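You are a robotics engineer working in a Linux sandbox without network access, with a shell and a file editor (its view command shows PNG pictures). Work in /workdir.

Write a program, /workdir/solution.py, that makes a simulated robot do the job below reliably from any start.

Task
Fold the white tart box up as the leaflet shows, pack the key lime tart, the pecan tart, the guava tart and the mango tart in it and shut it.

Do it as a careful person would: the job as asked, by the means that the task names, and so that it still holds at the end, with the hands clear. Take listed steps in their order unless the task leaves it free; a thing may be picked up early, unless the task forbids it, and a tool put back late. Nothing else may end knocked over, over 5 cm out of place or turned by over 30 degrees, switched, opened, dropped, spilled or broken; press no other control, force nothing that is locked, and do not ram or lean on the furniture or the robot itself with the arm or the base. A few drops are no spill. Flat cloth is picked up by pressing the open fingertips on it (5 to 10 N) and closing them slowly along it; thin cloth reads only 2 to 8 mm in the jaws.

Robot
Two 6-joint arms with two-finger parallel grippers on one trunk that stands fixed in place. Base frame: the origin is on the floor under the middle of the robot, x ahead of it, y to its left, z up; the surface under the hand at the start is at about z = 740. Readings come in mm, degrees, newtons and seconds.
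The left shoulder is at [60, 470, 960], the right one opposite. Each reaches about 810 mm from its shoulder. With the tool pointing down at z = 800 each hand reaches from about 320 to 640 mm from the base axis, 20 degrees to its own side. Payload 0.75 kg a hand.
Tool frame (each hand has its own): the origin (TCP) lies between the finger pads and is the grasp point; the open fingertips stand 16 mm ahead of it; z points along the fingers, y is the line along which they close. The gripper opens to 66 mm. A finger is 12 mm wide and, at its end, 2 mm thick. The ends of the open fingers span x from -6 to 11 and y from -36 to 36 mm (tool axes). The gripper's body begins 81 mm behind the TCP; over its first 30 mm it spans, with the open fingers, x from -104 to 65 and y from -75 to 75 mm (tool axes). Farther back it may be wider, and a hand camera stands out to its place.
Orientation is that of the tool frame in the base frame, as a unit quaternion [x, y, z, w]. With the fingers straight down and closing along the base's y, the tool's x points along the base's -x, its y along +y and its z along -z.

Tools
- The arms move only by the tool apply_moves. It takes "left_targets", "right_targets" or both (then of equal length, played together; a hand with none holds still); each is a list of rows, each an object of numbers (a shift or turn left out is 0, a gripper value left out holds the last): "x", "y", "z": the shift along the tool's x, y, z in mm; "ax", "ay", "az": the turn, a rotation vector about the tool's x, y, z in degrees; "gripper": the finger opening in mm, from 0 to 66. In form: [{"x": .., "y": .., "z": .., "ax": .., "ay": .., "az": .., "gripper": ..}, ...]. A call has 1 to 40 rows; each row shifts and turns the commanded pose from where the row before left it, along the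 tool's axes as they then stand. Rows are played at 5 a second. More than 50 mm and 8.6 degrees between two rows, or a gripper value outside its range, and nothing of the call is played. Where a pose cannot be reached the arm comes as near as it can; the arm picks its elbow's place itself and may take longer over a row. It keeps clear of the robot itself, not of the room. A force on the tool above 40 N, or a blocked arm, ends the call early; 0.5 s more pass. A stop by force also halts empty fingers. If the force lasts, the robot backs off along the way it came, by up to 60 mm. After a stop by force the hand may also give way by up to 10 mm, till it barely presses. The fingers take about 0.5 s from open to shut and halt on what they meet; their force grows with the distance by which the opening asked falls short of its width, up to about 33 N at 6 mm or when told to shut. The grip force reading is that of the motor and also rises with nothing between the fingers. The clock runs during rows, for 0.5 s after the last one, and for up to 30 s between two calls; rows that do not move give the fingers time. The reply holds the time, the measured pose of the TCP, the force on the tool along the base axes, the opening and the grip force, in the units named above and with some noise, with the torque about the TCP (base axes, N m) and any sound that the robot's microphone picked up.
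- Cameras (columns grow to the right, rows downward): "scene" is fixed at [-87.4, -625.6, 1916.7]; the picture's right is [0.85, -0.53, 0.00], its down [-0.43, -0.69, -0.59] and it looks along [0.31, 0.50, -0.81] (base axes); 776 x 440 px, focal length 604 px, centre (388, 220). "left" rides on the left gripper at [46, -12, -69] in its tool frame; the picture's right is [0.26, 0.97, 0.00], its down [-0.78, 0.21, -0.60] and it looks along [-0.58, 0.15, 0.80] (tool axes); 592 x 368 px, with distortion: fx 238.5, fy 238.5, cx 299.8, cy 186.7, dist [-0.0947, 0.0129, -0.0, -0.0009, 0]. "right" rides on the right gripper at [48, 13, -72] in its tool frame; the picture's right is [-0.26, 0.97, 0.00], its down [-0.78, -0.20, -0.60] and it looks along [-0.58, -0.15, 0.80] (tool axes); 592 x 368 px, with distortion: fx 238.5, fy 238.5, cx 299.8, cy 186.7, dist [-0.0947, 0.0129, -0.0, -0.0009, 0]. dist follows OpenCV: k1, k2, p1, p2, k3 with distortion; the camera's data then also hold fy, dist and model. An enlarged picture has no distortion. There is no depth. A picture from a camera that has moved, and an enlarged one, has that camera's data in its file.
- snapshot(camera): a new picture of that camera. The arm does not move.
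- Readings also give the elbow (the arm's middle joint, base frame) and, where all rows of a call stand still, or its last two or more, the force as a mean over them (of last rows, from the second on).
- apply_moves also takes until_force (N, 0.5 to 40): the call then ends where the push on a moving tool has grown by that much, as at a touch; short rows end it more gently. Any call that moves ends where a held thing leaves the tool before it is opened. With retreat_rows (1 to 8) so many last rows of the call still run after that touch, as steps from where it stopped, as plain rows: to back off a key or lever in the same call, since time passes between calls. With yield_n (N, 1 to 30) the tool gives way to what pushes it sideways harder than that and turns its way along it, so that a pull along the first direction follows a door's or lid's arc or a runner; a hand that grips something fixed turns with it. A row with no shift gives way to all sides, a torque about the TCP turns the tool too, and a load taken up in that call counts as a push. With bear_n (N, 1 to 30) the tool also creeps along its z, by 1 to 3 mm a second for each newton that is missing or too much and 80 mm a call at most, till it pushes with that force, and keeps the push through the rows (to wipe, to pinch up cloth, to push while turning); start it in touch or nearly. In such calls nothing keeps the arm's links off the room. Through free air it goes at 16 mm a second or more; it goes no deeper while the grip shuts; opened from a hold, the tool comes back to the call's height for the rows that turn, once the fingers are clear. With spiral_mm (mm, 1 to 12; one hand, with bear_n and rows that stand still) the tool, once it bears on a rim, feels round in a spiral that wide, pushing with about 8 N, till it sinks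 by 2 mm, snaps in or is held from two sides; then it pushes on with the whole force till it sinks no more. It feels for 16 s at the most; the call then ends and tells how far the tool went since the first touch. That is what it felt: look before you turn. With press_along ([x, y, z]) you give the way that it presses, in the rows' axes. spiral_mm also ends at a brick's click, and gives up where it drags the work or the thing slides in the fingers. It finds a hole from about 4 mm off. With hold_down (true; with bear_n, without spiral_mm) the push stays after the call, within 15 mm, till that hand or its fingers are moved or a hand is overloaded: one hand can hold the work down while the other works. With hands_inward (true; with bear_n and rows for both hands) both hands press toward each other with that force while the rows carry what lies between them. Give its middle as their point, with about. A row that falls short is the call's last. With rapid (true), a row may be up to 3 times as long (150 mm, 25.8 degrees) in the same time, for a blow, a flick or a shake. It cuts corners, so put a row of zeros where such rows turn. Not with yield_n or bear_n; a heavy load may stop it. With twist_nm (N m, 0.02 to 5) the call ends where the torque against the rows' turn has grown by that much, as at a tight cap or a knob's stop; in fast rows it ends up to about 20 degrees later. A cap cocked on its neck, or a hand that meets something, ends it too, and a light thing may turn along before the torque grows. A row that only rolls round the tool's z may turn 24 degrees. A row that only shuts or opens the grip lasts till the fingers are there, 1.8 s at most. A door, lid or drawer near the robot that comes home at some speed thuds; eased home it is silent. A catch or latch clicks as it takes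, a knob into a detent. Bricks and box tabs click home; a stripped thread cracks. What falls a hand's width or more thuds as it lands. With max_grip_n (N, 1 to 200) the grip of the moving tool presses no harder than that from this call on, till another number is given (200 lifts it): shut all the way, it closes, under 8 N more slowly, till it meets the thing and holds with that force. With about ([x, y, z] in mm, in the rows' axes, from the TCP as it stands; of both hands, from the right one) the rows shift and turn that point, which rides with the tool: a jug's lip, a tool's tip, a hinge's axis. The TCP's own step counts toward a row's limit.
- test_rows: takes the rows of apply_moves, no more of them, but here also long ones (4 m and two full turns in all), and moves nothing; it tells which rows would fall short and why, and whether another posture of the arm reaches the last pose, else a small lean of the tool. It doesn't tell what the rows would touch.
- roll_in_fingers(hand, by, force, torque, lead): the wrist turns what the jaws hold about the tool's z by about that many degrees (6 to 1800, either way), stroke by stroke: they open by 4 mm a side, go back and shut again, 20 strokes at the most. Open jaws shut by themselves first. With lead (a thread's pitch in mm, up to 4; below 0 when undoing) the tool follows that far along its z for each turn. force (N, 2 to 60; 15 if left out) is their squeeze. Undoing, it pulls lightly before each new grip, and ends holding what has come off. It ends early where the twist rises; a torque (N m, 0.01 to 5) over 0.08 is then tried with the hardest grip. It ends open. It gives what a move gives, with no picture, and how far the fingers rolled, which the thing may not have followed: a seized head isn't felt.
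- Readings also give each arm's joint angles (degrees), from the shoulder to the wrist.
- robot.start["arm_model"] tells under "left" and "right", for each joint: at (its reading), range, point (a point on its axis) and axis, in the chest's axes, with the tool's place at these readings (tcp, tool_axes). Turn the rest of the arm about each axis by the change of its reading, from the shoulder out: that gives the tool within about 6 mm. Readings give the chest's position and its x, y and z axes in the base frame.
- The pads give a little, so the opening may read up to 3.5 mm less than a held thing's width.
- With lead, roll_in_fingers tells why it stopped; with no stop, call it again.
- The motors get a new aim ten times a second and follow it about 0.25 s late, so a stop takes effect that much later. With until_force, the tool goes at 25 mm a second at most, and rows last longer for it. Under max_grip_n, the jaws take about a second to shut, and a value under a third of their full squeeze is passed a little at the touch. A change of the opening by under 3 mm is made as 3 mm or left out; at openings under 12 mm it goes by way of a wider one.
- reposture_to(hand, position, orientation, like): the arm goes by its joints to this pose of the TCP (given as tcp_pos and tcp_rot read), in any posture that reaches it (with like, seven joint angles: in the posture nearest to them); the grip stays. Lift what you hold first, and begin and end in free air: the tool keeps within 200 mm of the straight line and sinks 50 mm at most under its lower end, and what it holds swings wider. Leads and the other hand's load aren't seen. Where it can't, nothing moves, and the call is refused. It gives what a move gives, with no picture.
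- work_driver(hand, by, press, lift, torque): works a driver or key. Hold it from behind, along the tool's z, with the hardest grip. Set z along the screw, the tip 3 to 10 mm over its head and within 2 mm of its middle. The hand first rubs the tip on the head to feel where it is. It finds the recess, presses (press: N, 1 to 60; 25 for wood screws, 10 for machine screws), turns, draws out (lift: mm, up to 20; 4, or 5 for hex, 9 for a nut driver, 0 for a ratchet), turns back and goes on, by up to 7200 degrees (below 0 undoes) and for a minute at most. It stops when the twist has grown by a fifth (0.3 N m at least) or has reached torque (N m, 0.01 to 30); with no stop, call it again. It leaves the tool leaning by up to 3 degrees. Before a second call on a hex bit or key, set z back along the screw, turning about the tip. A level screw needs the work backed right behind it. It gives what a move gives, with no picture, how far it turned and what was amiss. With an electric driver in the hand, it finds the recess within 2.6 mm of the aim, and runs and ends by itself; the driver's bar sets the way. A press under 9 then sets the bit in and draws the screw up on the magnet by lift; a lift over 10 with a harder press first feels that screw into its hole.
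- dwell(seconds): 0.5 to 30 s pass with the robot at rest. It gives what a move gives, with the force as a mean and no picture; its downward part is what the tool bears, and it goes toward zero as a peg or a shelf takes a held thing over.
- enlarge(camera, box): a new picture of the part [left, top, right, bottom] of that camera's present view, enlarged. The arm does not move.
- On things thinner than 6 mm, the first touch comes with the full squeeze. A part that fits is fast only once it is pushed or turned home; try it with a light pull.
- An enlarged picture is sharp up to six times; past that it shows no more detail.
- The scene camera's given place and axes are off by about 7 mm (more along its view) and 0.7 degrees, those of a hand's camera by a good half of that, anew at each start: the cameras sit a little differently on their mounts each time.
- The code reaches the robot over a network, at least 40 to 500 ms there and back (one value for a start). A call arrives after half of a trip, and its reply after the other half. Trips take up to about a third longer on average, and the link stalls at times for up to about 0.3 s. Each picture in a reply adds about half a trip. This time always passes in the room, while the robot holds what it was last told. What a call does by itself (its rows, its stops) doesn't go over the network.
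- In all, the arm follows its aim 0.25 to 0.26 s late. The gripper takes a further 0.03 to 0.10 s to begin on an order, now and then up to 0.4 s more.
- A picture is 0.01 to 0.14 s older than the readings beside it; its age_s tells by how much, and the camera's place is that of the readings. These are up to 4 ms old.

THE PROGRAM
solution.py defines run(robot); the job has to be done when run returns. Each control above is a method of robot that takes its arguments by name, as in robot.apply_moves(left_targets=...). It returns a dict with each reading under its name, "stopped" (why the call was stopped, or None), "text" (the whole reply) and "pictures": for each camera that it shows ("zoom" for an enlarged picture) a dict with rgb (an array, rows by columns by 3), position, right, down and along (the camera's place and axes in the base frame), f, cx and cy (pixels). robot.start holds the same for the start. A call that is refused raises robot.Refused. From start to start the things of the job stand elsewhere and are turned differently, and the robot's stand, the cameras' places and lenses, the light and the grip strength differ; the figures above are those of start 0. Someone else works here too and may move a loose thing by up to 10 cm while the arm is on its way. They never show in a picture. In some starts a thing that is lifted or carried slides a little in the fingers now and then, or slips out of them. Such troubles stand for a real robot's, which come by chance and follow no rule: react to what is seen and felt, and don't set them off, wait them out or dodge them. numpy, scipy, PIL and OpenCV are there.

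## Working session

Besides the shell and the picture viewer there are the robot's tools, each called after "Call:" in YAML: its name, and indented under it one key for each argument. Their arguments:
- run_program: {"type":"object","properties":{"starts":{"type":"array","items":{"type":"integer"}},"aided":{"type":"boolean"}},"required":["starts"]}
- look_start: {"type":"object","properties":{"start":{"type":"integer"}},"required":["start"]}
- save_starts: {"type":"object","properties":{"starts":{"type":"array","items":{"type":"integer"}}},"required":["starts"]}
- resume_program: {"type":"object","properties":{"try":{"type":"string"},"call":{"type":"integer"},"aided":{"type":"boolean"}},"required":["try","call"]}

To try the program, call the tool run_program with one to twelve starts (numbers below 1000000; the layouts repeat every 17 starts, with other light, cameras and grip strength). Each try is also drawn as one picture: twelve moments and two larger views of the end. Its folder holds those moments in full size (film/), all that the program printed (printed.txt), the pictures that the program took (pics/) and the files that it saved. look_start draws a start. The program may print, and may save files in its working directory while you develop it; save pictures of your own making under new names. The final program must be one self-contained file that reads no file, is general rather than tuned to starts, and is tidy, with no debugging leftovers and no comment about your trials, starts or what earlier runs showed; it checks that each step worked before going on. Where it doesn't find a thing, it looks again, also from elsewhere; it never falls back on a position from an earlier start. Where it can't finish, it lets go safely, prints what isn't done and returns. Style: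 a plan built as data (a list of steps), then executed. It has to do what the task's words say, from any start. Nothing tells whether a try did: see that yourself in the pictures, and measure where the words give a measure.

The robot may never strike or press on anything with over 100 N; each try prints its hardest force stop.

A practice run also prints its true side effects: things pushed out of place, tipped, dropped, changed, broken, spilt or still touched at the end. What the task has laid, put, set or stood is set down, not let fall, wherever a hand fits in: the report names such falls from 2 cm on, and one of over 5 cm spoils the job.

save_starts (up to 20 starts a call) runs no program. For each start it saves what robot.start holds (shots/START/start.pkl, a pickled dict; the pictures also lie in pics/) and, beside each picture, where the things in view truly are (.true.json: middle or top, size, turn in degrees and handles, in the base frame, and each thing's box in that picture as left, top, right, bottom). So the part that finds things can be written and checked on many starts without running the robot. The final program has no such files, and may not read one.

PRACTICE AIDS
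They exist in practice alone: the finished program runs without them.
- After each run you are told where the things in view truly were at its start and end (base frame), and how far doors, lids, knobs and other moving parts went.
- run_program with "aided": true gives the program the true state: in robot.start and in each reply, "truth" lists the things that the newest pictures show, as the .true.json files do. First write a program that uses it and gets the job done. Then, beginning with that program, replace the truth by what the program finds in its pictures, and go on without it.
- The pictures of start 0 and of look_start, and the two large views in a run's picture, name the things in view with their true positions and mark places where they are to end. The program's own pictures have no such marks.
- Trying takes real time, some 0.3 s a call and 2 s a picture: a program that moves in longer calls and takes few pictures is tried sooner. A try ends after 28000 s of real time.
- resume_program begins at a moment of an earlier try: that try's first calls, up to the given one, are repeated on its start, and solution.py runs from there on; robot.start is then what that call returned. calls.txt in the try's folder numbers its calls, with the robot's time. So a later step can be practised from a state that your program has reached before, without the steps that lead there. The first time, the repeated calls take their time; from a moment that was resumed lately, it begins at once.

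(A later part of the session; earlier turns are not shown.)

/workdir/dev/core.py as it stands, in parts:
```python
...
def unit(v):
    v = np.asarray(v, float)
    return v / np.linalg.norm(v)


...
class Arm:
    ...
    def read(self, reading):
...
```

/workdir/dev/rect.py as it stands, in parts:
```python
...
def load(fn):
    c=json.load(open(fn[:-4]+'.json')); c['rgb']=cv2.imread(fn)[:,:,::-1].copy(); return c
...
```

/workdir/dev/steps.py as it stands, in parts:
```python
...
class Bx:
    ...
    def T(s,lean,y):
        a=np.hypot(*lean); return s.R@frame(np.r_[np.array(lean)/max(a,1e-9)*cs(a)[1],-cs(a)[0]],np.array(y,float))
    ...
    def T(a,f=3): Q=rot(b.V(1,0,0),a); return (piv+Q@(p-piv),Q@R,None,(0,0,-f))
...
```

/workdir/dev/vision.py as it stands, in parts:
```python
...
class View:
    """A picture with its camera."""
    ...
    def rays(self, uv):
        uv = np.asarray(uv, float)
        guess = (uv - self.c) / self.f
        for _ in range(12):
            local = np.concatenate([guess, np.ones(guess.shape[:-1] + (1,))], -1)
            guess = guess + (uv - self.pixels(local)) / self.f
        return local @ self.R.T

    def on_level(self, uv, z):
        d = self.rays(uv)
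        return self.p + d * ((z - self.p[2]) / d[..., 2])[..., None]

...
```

View /tmp/a.png

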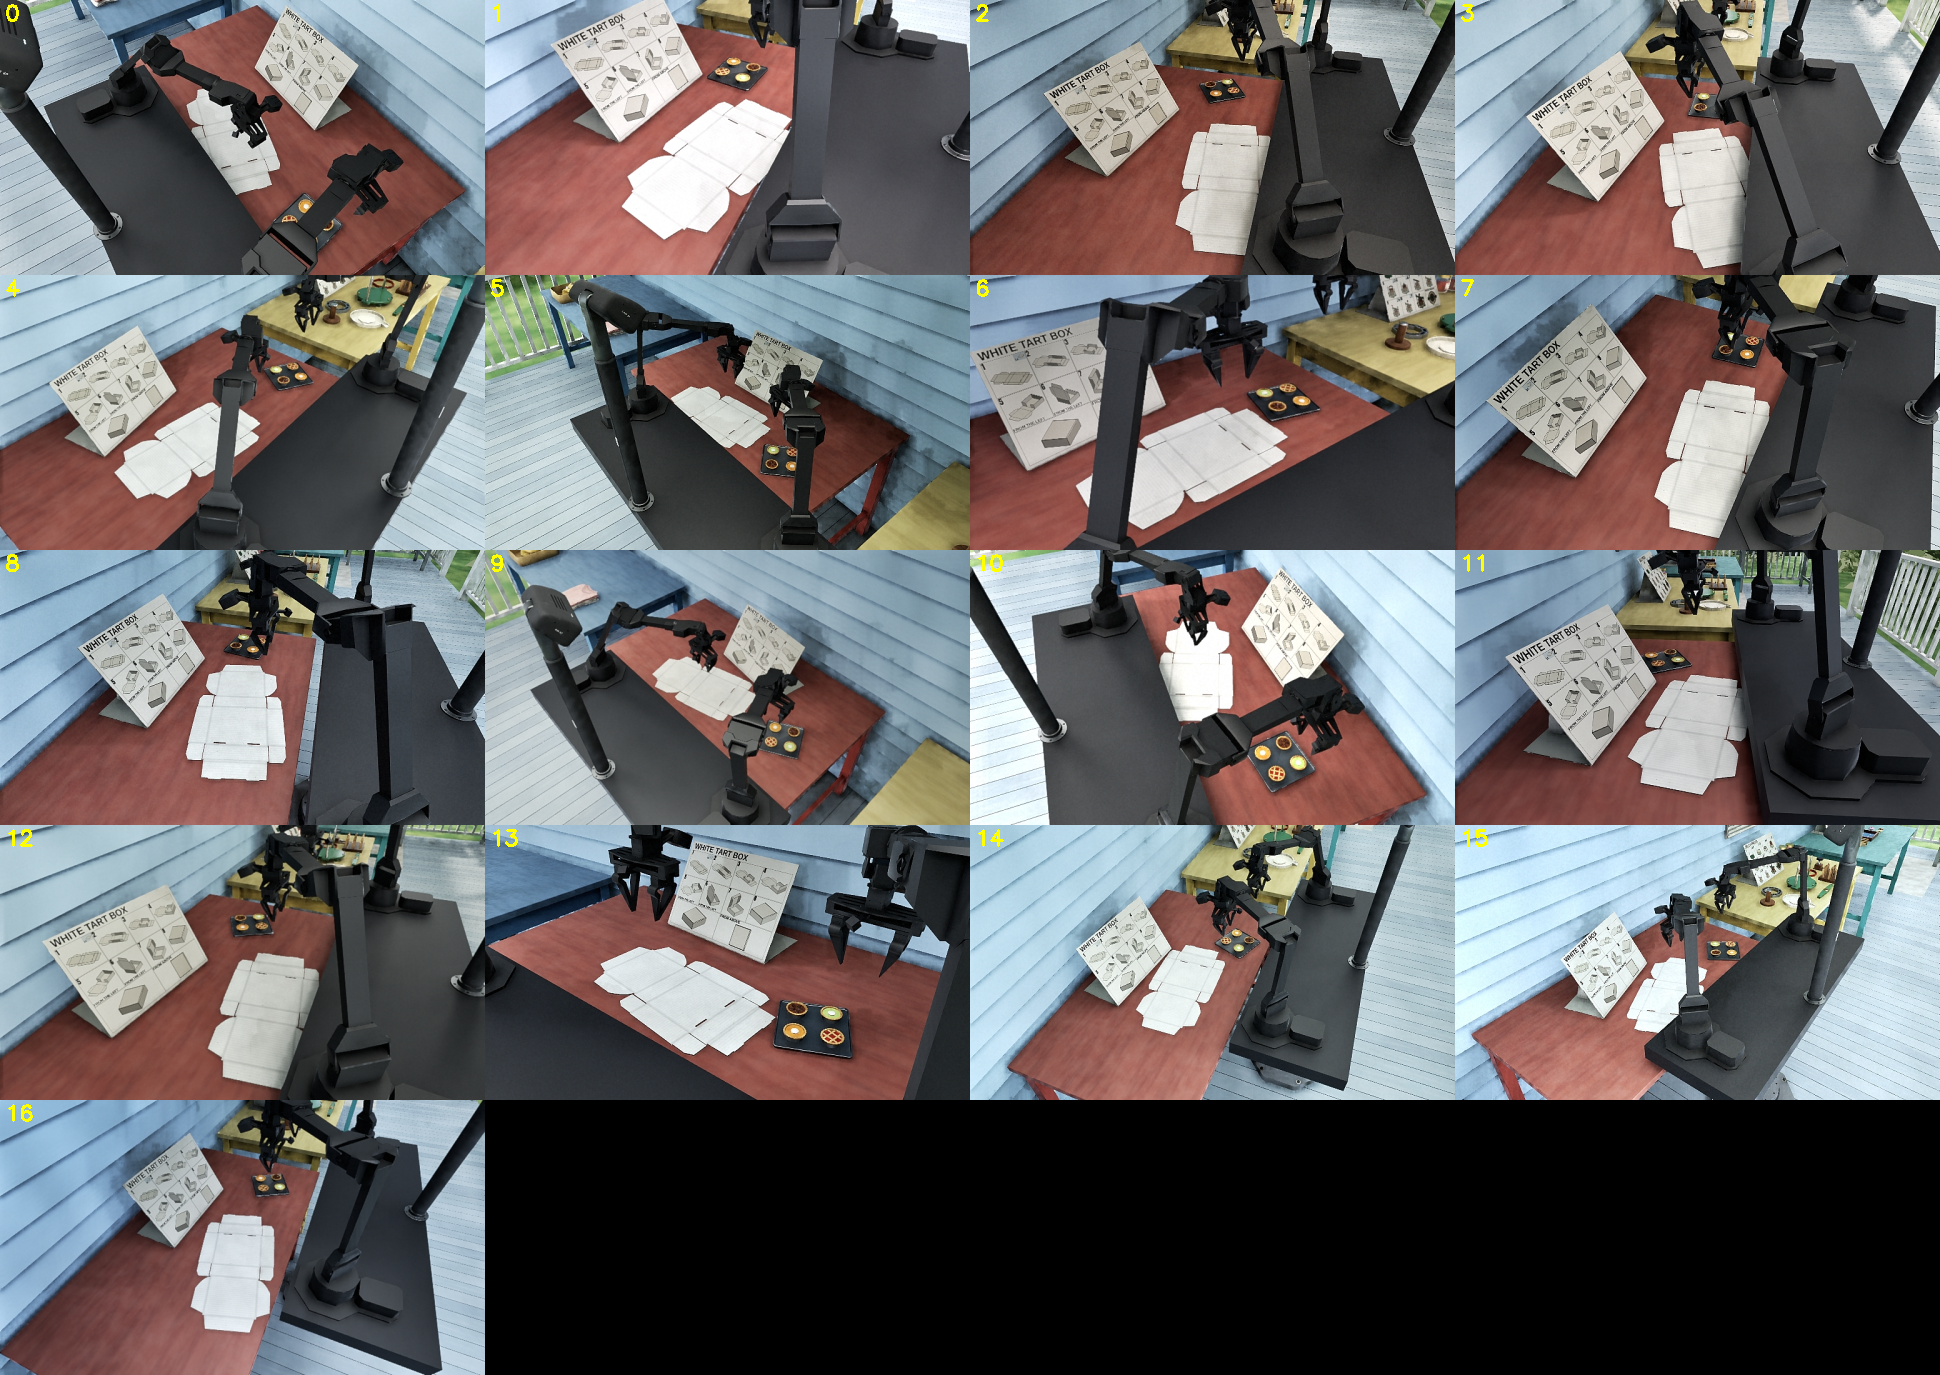

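```bash
cd /workdir; grep -h "STOP\|TEXT" runs/*/printed.txt | cut -c1-260 | sort | uniq -c | sort -rn | head -24; python3 - <<'E'
import pickle,numpy as np
s=pickle.load(open('shots/3/start.pkl','rb'))
for k,v in s.items():
    if k not in('pictures','arm_model','text'): print(k,v)
print({k:v for k,v in s['pictures']['left'].items() if k!='rgb'})
E
cat runs/059_start13/pics/335_right.json; grep -n "plate\|PLATE" dev/*.py | head
```

```text
      4 TEXT ['stops so far: 3, the hardest at 54 N']
      2 TEXT ['heard: click, click']
      2 STOP stopped in row 2 (right hand): the held thing left the tool; the commanded pose is now the measured one []
      1 TEXT ["right hand out of reach, approached as far as the arm can: row 4 (row 4: the arm would meet the robot's body; short by 4.0 mm and 0.0 degrees)"]
      1 TEXT ["right hand out of reach, approached as far as the arm can: row 3 (row 3: the arm would meet the robot's body; short by 19.0 mm and 0.0 degrees)"]
      1 TEXT ["left hand out of reach, approached as far as the arm can: row 12 (row 12: the arm would meet the robot's body; short by 5.0 mm and 0.0 degrees)"]
      1 TEXT ["left hand out of reach, approached as far as the arm can: row 1 (row 1: the arm would meet the robot's body; short by 4.0 mm and 0.0 degrees)"]
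      1 STOP stopped in row 6 (right hand): the force on the tool passed its limit at 40 N (the readings are from after the stop); the commanded pose is now the measured one []
      1 STOP stopped in row 5 (right hand): the force on the tool passed its limit at 54 N (the readings are from after the stop); the commanded pose is now the measured one
      1 STOP stopped in row 5 (right hand): the force on the tool passed its limit at 53 N (the readings are from after the stop); the commanded pose is now the measured one
      1 STOP stopped in row 5 (right hand): the force on the tool passed its limit at 40 N (the readings are from after the stop) (hand on the other arm); the commanded pose is now the measured one
      1 STOP stopped in row 4 (left hand): the force on the tool passed its limit at 40 N (the readings are from after the stop); the commanded pose is now the measured one []
      1 STOP stopped in row 3 (left hand): the held thing left the tool; the commanded pose is now the measured one []
      1 STOP stopped in row 3 (left hand): the force on the tool passed its limit at 42 N (the readings are from after the stop); the commanded pose is now the measured one
      1 STOP stopped in row 21 (right hand): the force on the tool passed its limit at 40 N (the readings are from after the stop); the commanded pose is now the measured one
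      1 STOP stopped in row 2 (left hand): the force on the tool changed by as much as was asked; the commanded pose now lies on the row's line, as far along as the tool got
      1 STOP stopped in row 13 (left hand): the held thing left the tool; the commanded pose is now the measured one []
      1 STOP stopped in row 12 (right hand): the force on the tool passed its limit at 40 N (the readings are from after the stop); the commanded pose is now the measured one
      1 STOP stopped in row 1 (right hand): the force on the tool passed its limit at 46 N (the readings are from after the stop); the commanded pose is now the measured one
      1 STOP in grip stopped in row 2 (left hand): the held thing left the tool; the commanded pose is now the measured one
      1 STOP in grip stopped in row 1 (left hand): the held thing left the tool; the commanded pose is now the measured one
      1 STOP None ["right hand out of reach, approached as far as the arm can: row 3 (row 3: the arm would meet the robot's body; short by 7.0 mm and 0.0 degrees)"]
      1 STOP None ["right hand out of reach, approached as far as the arm can: row 3 (row 3: the arm would meet the robot's body; short by 15.0 mm and 0.0 degrees)"]
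      1 STOP None ["right hand out of reach, approached as far as the arm can: row 3 (row 3: the arm would meet the robot's body; short by 13.0 mm and 0.0 degrees)"]
stopped None
time 0.0
left_tcp_pos [353.7, 20.1, 1020.7]
left_tcp_rot [0.001, 1.0, 0.007, -0.004]
left_force [2.6, -4.4, 2.2]
left_moment [0.03, 0.08, 0.02]
left_width 65.9
left_gripper_force 0.2
left_joint angles [56.9, 45.2, 0.0, 27.0, 0.0, 108.7, 56.7]
left_elbow [198.9, 257.0, 1128.9]
right_tcp_pos [328.1, -312.9, 1077.4]
right_tcp_rot [-0.001, 1.0, -0.002, -0.004]
right_force [0.3, -0.3, -0.5]
right_moment [0.03, 0.04, -0.02]
right_width 65.9
right_gripper_force 0.1
right_joint angles [30.3, -8.8, 0.0, 96.6, 0.1, 92.8, 30.2]
right_elbow [70.8, -463.1, 1265.9]
chest position [-0.0, -0.1, 959.9]
chest axes [[1.0, 0.0, 0.0], [0.0, 1.0, 0.0], [0.0, 0.0, 1.0]]
{'position': array([ 307. ,    5.9, 1093.4]), 'right': array([-0.2535,  0.9673,  0.0159]), 'down': array([0.7817, 0.1951, 0.5924]), 'along': array([ 0.5699,  0.1626, -0.8055]), 'f': 238.5, 'cx': 299.8, 'cy': 186.7, 'fy': 238.5, 'dist': array([-0.0947,  0.0129, -0.    , -0.0009,  0.    ]), 'model': 'radial', 'age_s': 0.05}
{"position": [298.2, -80.2, 916.7], "right": [-0.9903, 0.1368, 0.0231], "down": [0.1019, 0.6048, 0.7898], "along": [0.094, 0.7845, -0.613], "f": 238.5, "cx": 299.8, "cy": 186.7, "fy": 238.5, "dist": [-0.0947, 0.0129, -0.0, -0.0009, 0], "model": "radial", "age_s": 0.093}
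```

```bash
cd /workdir; python3 - <<'E'
import cv2,pickle,numpy as np
def crop(s,box,k):
    p=pickle.load(open(f'shots/{s}/start.pkl','rb'))['pictures']['scene']; im=np.ascontiguousarray(p['rgb'][:,:,::-1])
    l,t,r,b=box; im=cv2.resize(im[t:b,l:r],None,fx=k,fy=k,interpolation=cv2.INTER_CUBIC)
    for u in range((l+19)//20*20,r,20): cv2.line(im,((u-l)*k,0),((u-l)*k,8),(0,255,255)); cv2.putText(im,str(u),((u-l)*k-12,20),0,0.35,(0,255,255))
    for v in range((t+19)//20*20,b,20): cv2.line(im,(0,(v-t)*k),(8,(v-t)*k),(0,255,255)); cv2.putText(im,str(v),(10,(v-t)*k+4),0,0.35,(0,255,255))
    return im
cv2.imwrite('/tmp/a.png',np.hstack([crop(11,(60,70,360,370),3),crop(14,(380,140,680,440),3)]))
E
```

```text
(no output)
```

View /tmp/a.png

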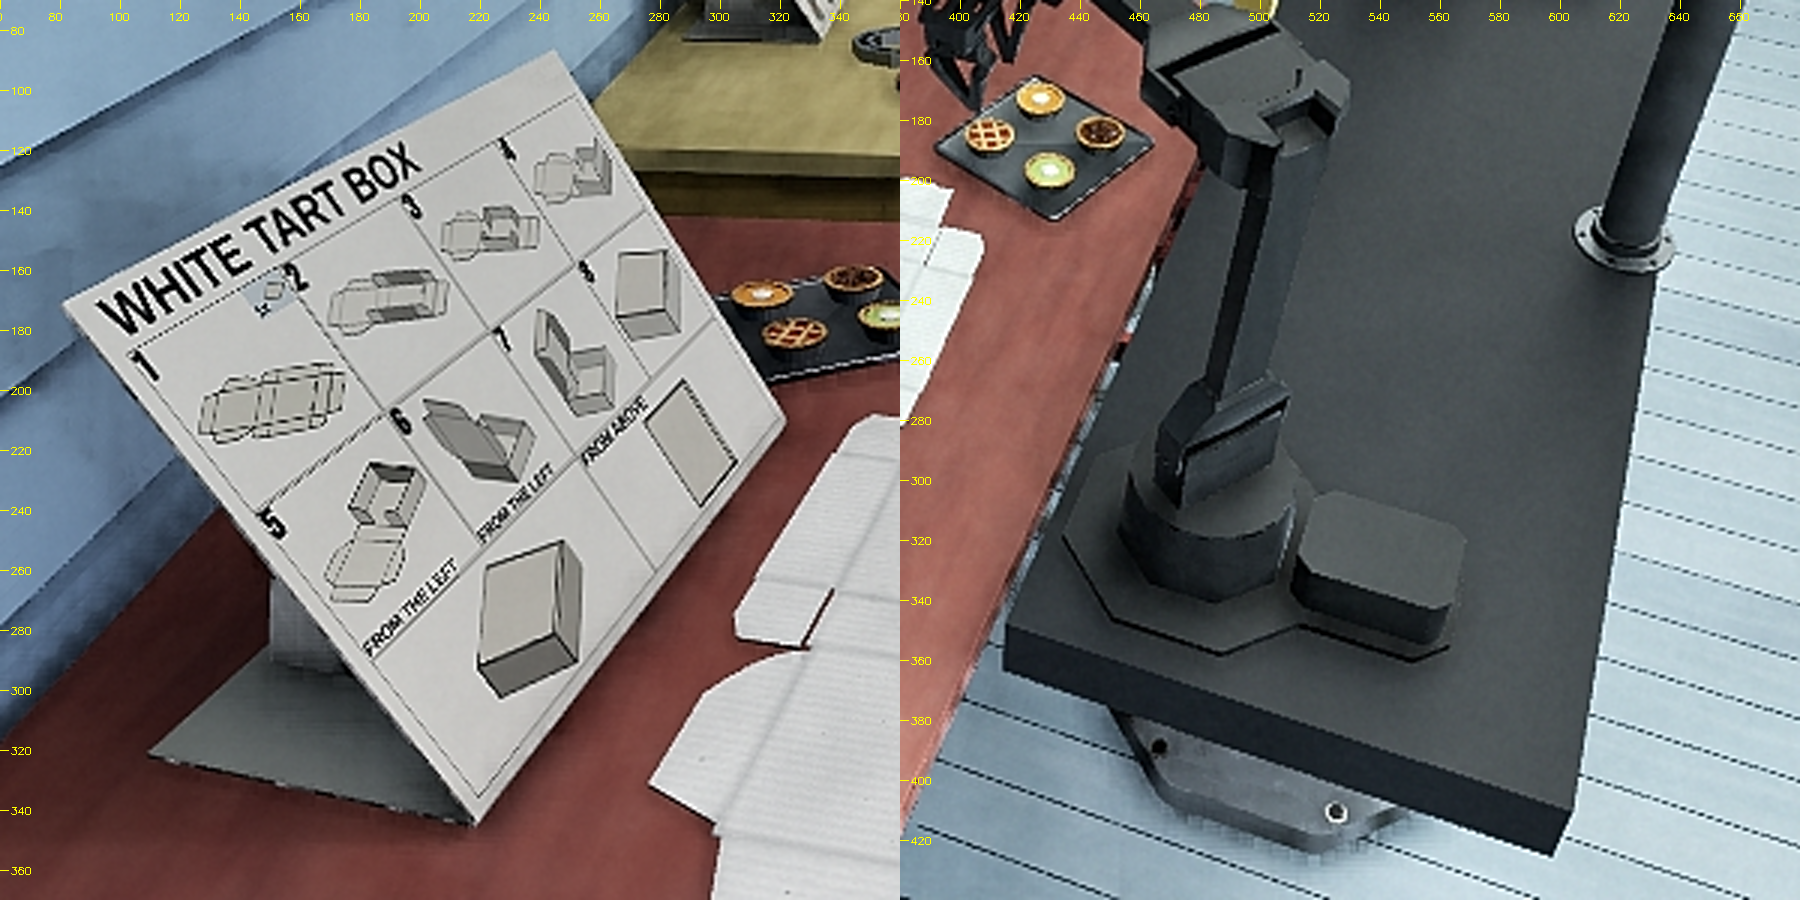

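```bash
cd /workdir; python3 - <<'E'
import pickle
exec(open('dev/core.py').read()+open('dev/vision.py').read())
np.set_printoptions(precision=1,suppress=True)
v=View(pickle.load(open('shots/11/start.pkl','rb'))['pictures']['scene'])
px=lambda u,w,l,t:np.array([u/3+l-.5,w/3+t-.5])
bl,br,tl,tr,ft=[px(*p,60,70) for p in ((476,824),(786,421),(62,301),(553,50),(149,754))]
A,B,F=[v.on_level(p,742) for p in (bl,br,ft)]; print(A,B,F,np.linalg.norm(A-B))
u=unit(B-A); n=np.cross(Z,u)
for P,t in ((A,tl),(B,tr)):
    d=v.rays(t); k=((P-v.p)@u)/(d@u); T=v.p+k*d; print(T,(T-P)@n,T[2]-742)
print('foot',(F-A)@n)
v=View(pickle.load(open('shots/14/start.pkl','rb'))['pictures']['scene'])
for z in (880,893,900):
    print(z,[v.on_level(px(u-900,w,380,140),z) for u,w in ((1005,622),(1574,810))])
for z in (830,840,850): print(z,[v.on_level(px(u-900,w,380,140),z) for u,w in ((1002,668),(1552,856))])
print([v.on_level(px(u-900,w,380,140),0) for u,w in ((1170,790),(1335,832))])
E
grep -l "robot's body" runs/*/printed.txt
```

```text
[559.3 410.  742. ] [469.5  -5.6 742. ] [748.4 366.3 742. ] 425.25400781063155
[ 700.9  379.4 1009. ] 144.95419742419097 266.97636653293944
[ 613.3  -36.7 1006.1] 147.11977306112652 264.10872591672774
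foot 194.088420715369
880 [array([164.1, 634.8, 880. ]), array([-239. ,  631.3,  880. ])]
893 [array([161.4, 643.3, 893. ]), array([-237. ,  639.9,  893. ])]
900 [array([159.9, 647.9, 900. ]), array([-236. ,  644.6,  900. ])]
830 [array([162.6, 640.8, 830. ]), array([-237.4,  639.1,  830. ])]
840 [array([160.6, 647.1, 840. ]), array([-236. ,  645.3,  840. ])]
850 [array([158.6, 653.3, 850. ]), array([-234.5,  651.6,  850. ])]
[array([ 81.7, 206.4,   0. ]), array([-115. ,  185.3,    0. ])]
runs/009_start13/printed.txt
runs/026_start13/printed.txt
runs/029_start13/printed.txt
runs/030_start13/printed.txt
runs/038_start13/printed.txt
runs/040_start13/printed.txt
runs/042_start13/printed.txt
```

```bash
cd /workdir; ls runs/*/log.pkl; sed -n '/^def run/,$p' runs/005_start13/solution.py; python3 - <<'E'
import pickle,numpy as np
for s in range(17):
    d=pickle.load(open(f'shots/{s}/start.pkl','rb')); print(s,d['left_tcp_pos'],d['right_tcp_pos'],end=' | ')
E
grep -n "1000\|stiff" dev/core.py | head -3; cat dev/mont.py
```

```text
runs/005_start13/log.pkl
runs/005_start6/log.pkl
runs/010_start13/log.pkl
runs/010_start6/log.pkl
def run(robot):
    d=Dev(robot)
    rng=np.random.default_rng(1); log=[]
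    def rec(tag):
        log.append((tag,dict(d.cmd),{k:v for k,v in d.last.items() if k not in('pictures','truth')}))
    for k in range(14):
        P={}
        for h,sg in (('left',1),('right',-1)):
            while True:
                p=np.array([rng.uniform(300,480),sg*rng.uniform(140,300),rng.uniform(830,900)])
                R=rot(rng.normal(size=3)*[1,1,0],rng.uniform(0,30))@rot([0,0,1],rng.uniform(-60,60))@DOWN
                q=ik(h,p,R)
                if q is not None and np.all(q>LIM[:,0]+15) and np.all(q<LIM[:,1]-15) and q[4]>25 and abs(p[1]-200*R[1,2])>160: break
            P[h]=q
        d.go(**{h:[fk(h,P[h])] for h in P},quiet=True); rec('big')
        d.last=robot.dwell(seconds=1); rec('dwell')
        for j in range(5):
            amp=[3,1,2,0.5,3][j]
            for h in P: P[h]=P[h]+rng.uniform(-amp,amp,6)
            d.go(**{h:[fk(h,P[h])] for h in P},quiet=True,step=5); rec('small')
        if k%5==0:
            for j in range(4):
                d.last=robot.dwell(seconds=4); rec('long')
    pickle.dump(log,open('log.pkl','wb'))
0 [288.8, -18.3, 944.6] [356.2, -389.3, 1047.7] | 1 [284.0, 58.1, 1042.3] [472.2, -350.2, 1003.6] | 2 [290.2, 16.9, 1070.4] [400.9, -367.6, 980.1] | 3 [353.7, 20.1, 1020.7] [328.1, -312.9, 1077.4] | 4 [354.3, -3.5, 970.7] [340.0, -342.3, 1023.1] | 5 [403.7, 269.0, 983.3] [330.5, -127.3, 1010.3] | 6 [347.5, 69.1, 982.5] [462.5, -373.6, 1017.1] | 7 [326.7, 136.7, 1025.1] [319.7, -151.5, 1016.4] | 8 [344.9, 80.3, 1014.6] [439.1, -363.5, 968.2] | 9 [348.2, 63.3, 988.1] [336.0, -345.2, 1015.4] | 10 [284.5, 56.8, 1041.7] [451.5, -377.6, 1001.3] | 11 [334.9, 115.6, 1043.0] [368.2, -198.4, 1029.2] | 12 [349.3, 55.5, 982.3] [313.7, -164.7, 1053.4] | 13 [281.7, 68.3, 1044.7] [407.3, -311.6, 1000.6] | 14 [323.7, 264.5, 1072.1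] [285.6, -47.9, 1046.0] | 15 [383.3, 167.9, 972.6] [363.6, -206.1, 983.0] | 16 [353.0, 225.0, 1064.0] [338.2, -105.0, 1038.5] | 109:        ahead += np.degrees(np.cross(axes, p + TIP * R[:, 2] - points) @ push / 1000 / STIFFNESS)
import sys
from PIL import Image
# usage: mont.py out cols scale files...
out,cols,sc=sys.argv[1],int(sys.argv[2]),float(sys.argv[3])
ims=[Image.open(f).convert('RGB') for f in sys.argv[4:]]
ims=[i.resize((int(i.width*sc),int(i.height*sc)),Image.LANCZOS) for i in ims]
w=max(i.width for i in ims);h=max(i.height for i in ims)
M=Image.new('RGB',(w*cols,h*((len(ims)+cols-1)//cols)))
for j,im in enumerate(ims): M.paste(im,((j%cols)*w,(j//cols)*h))
M.save(out)
```

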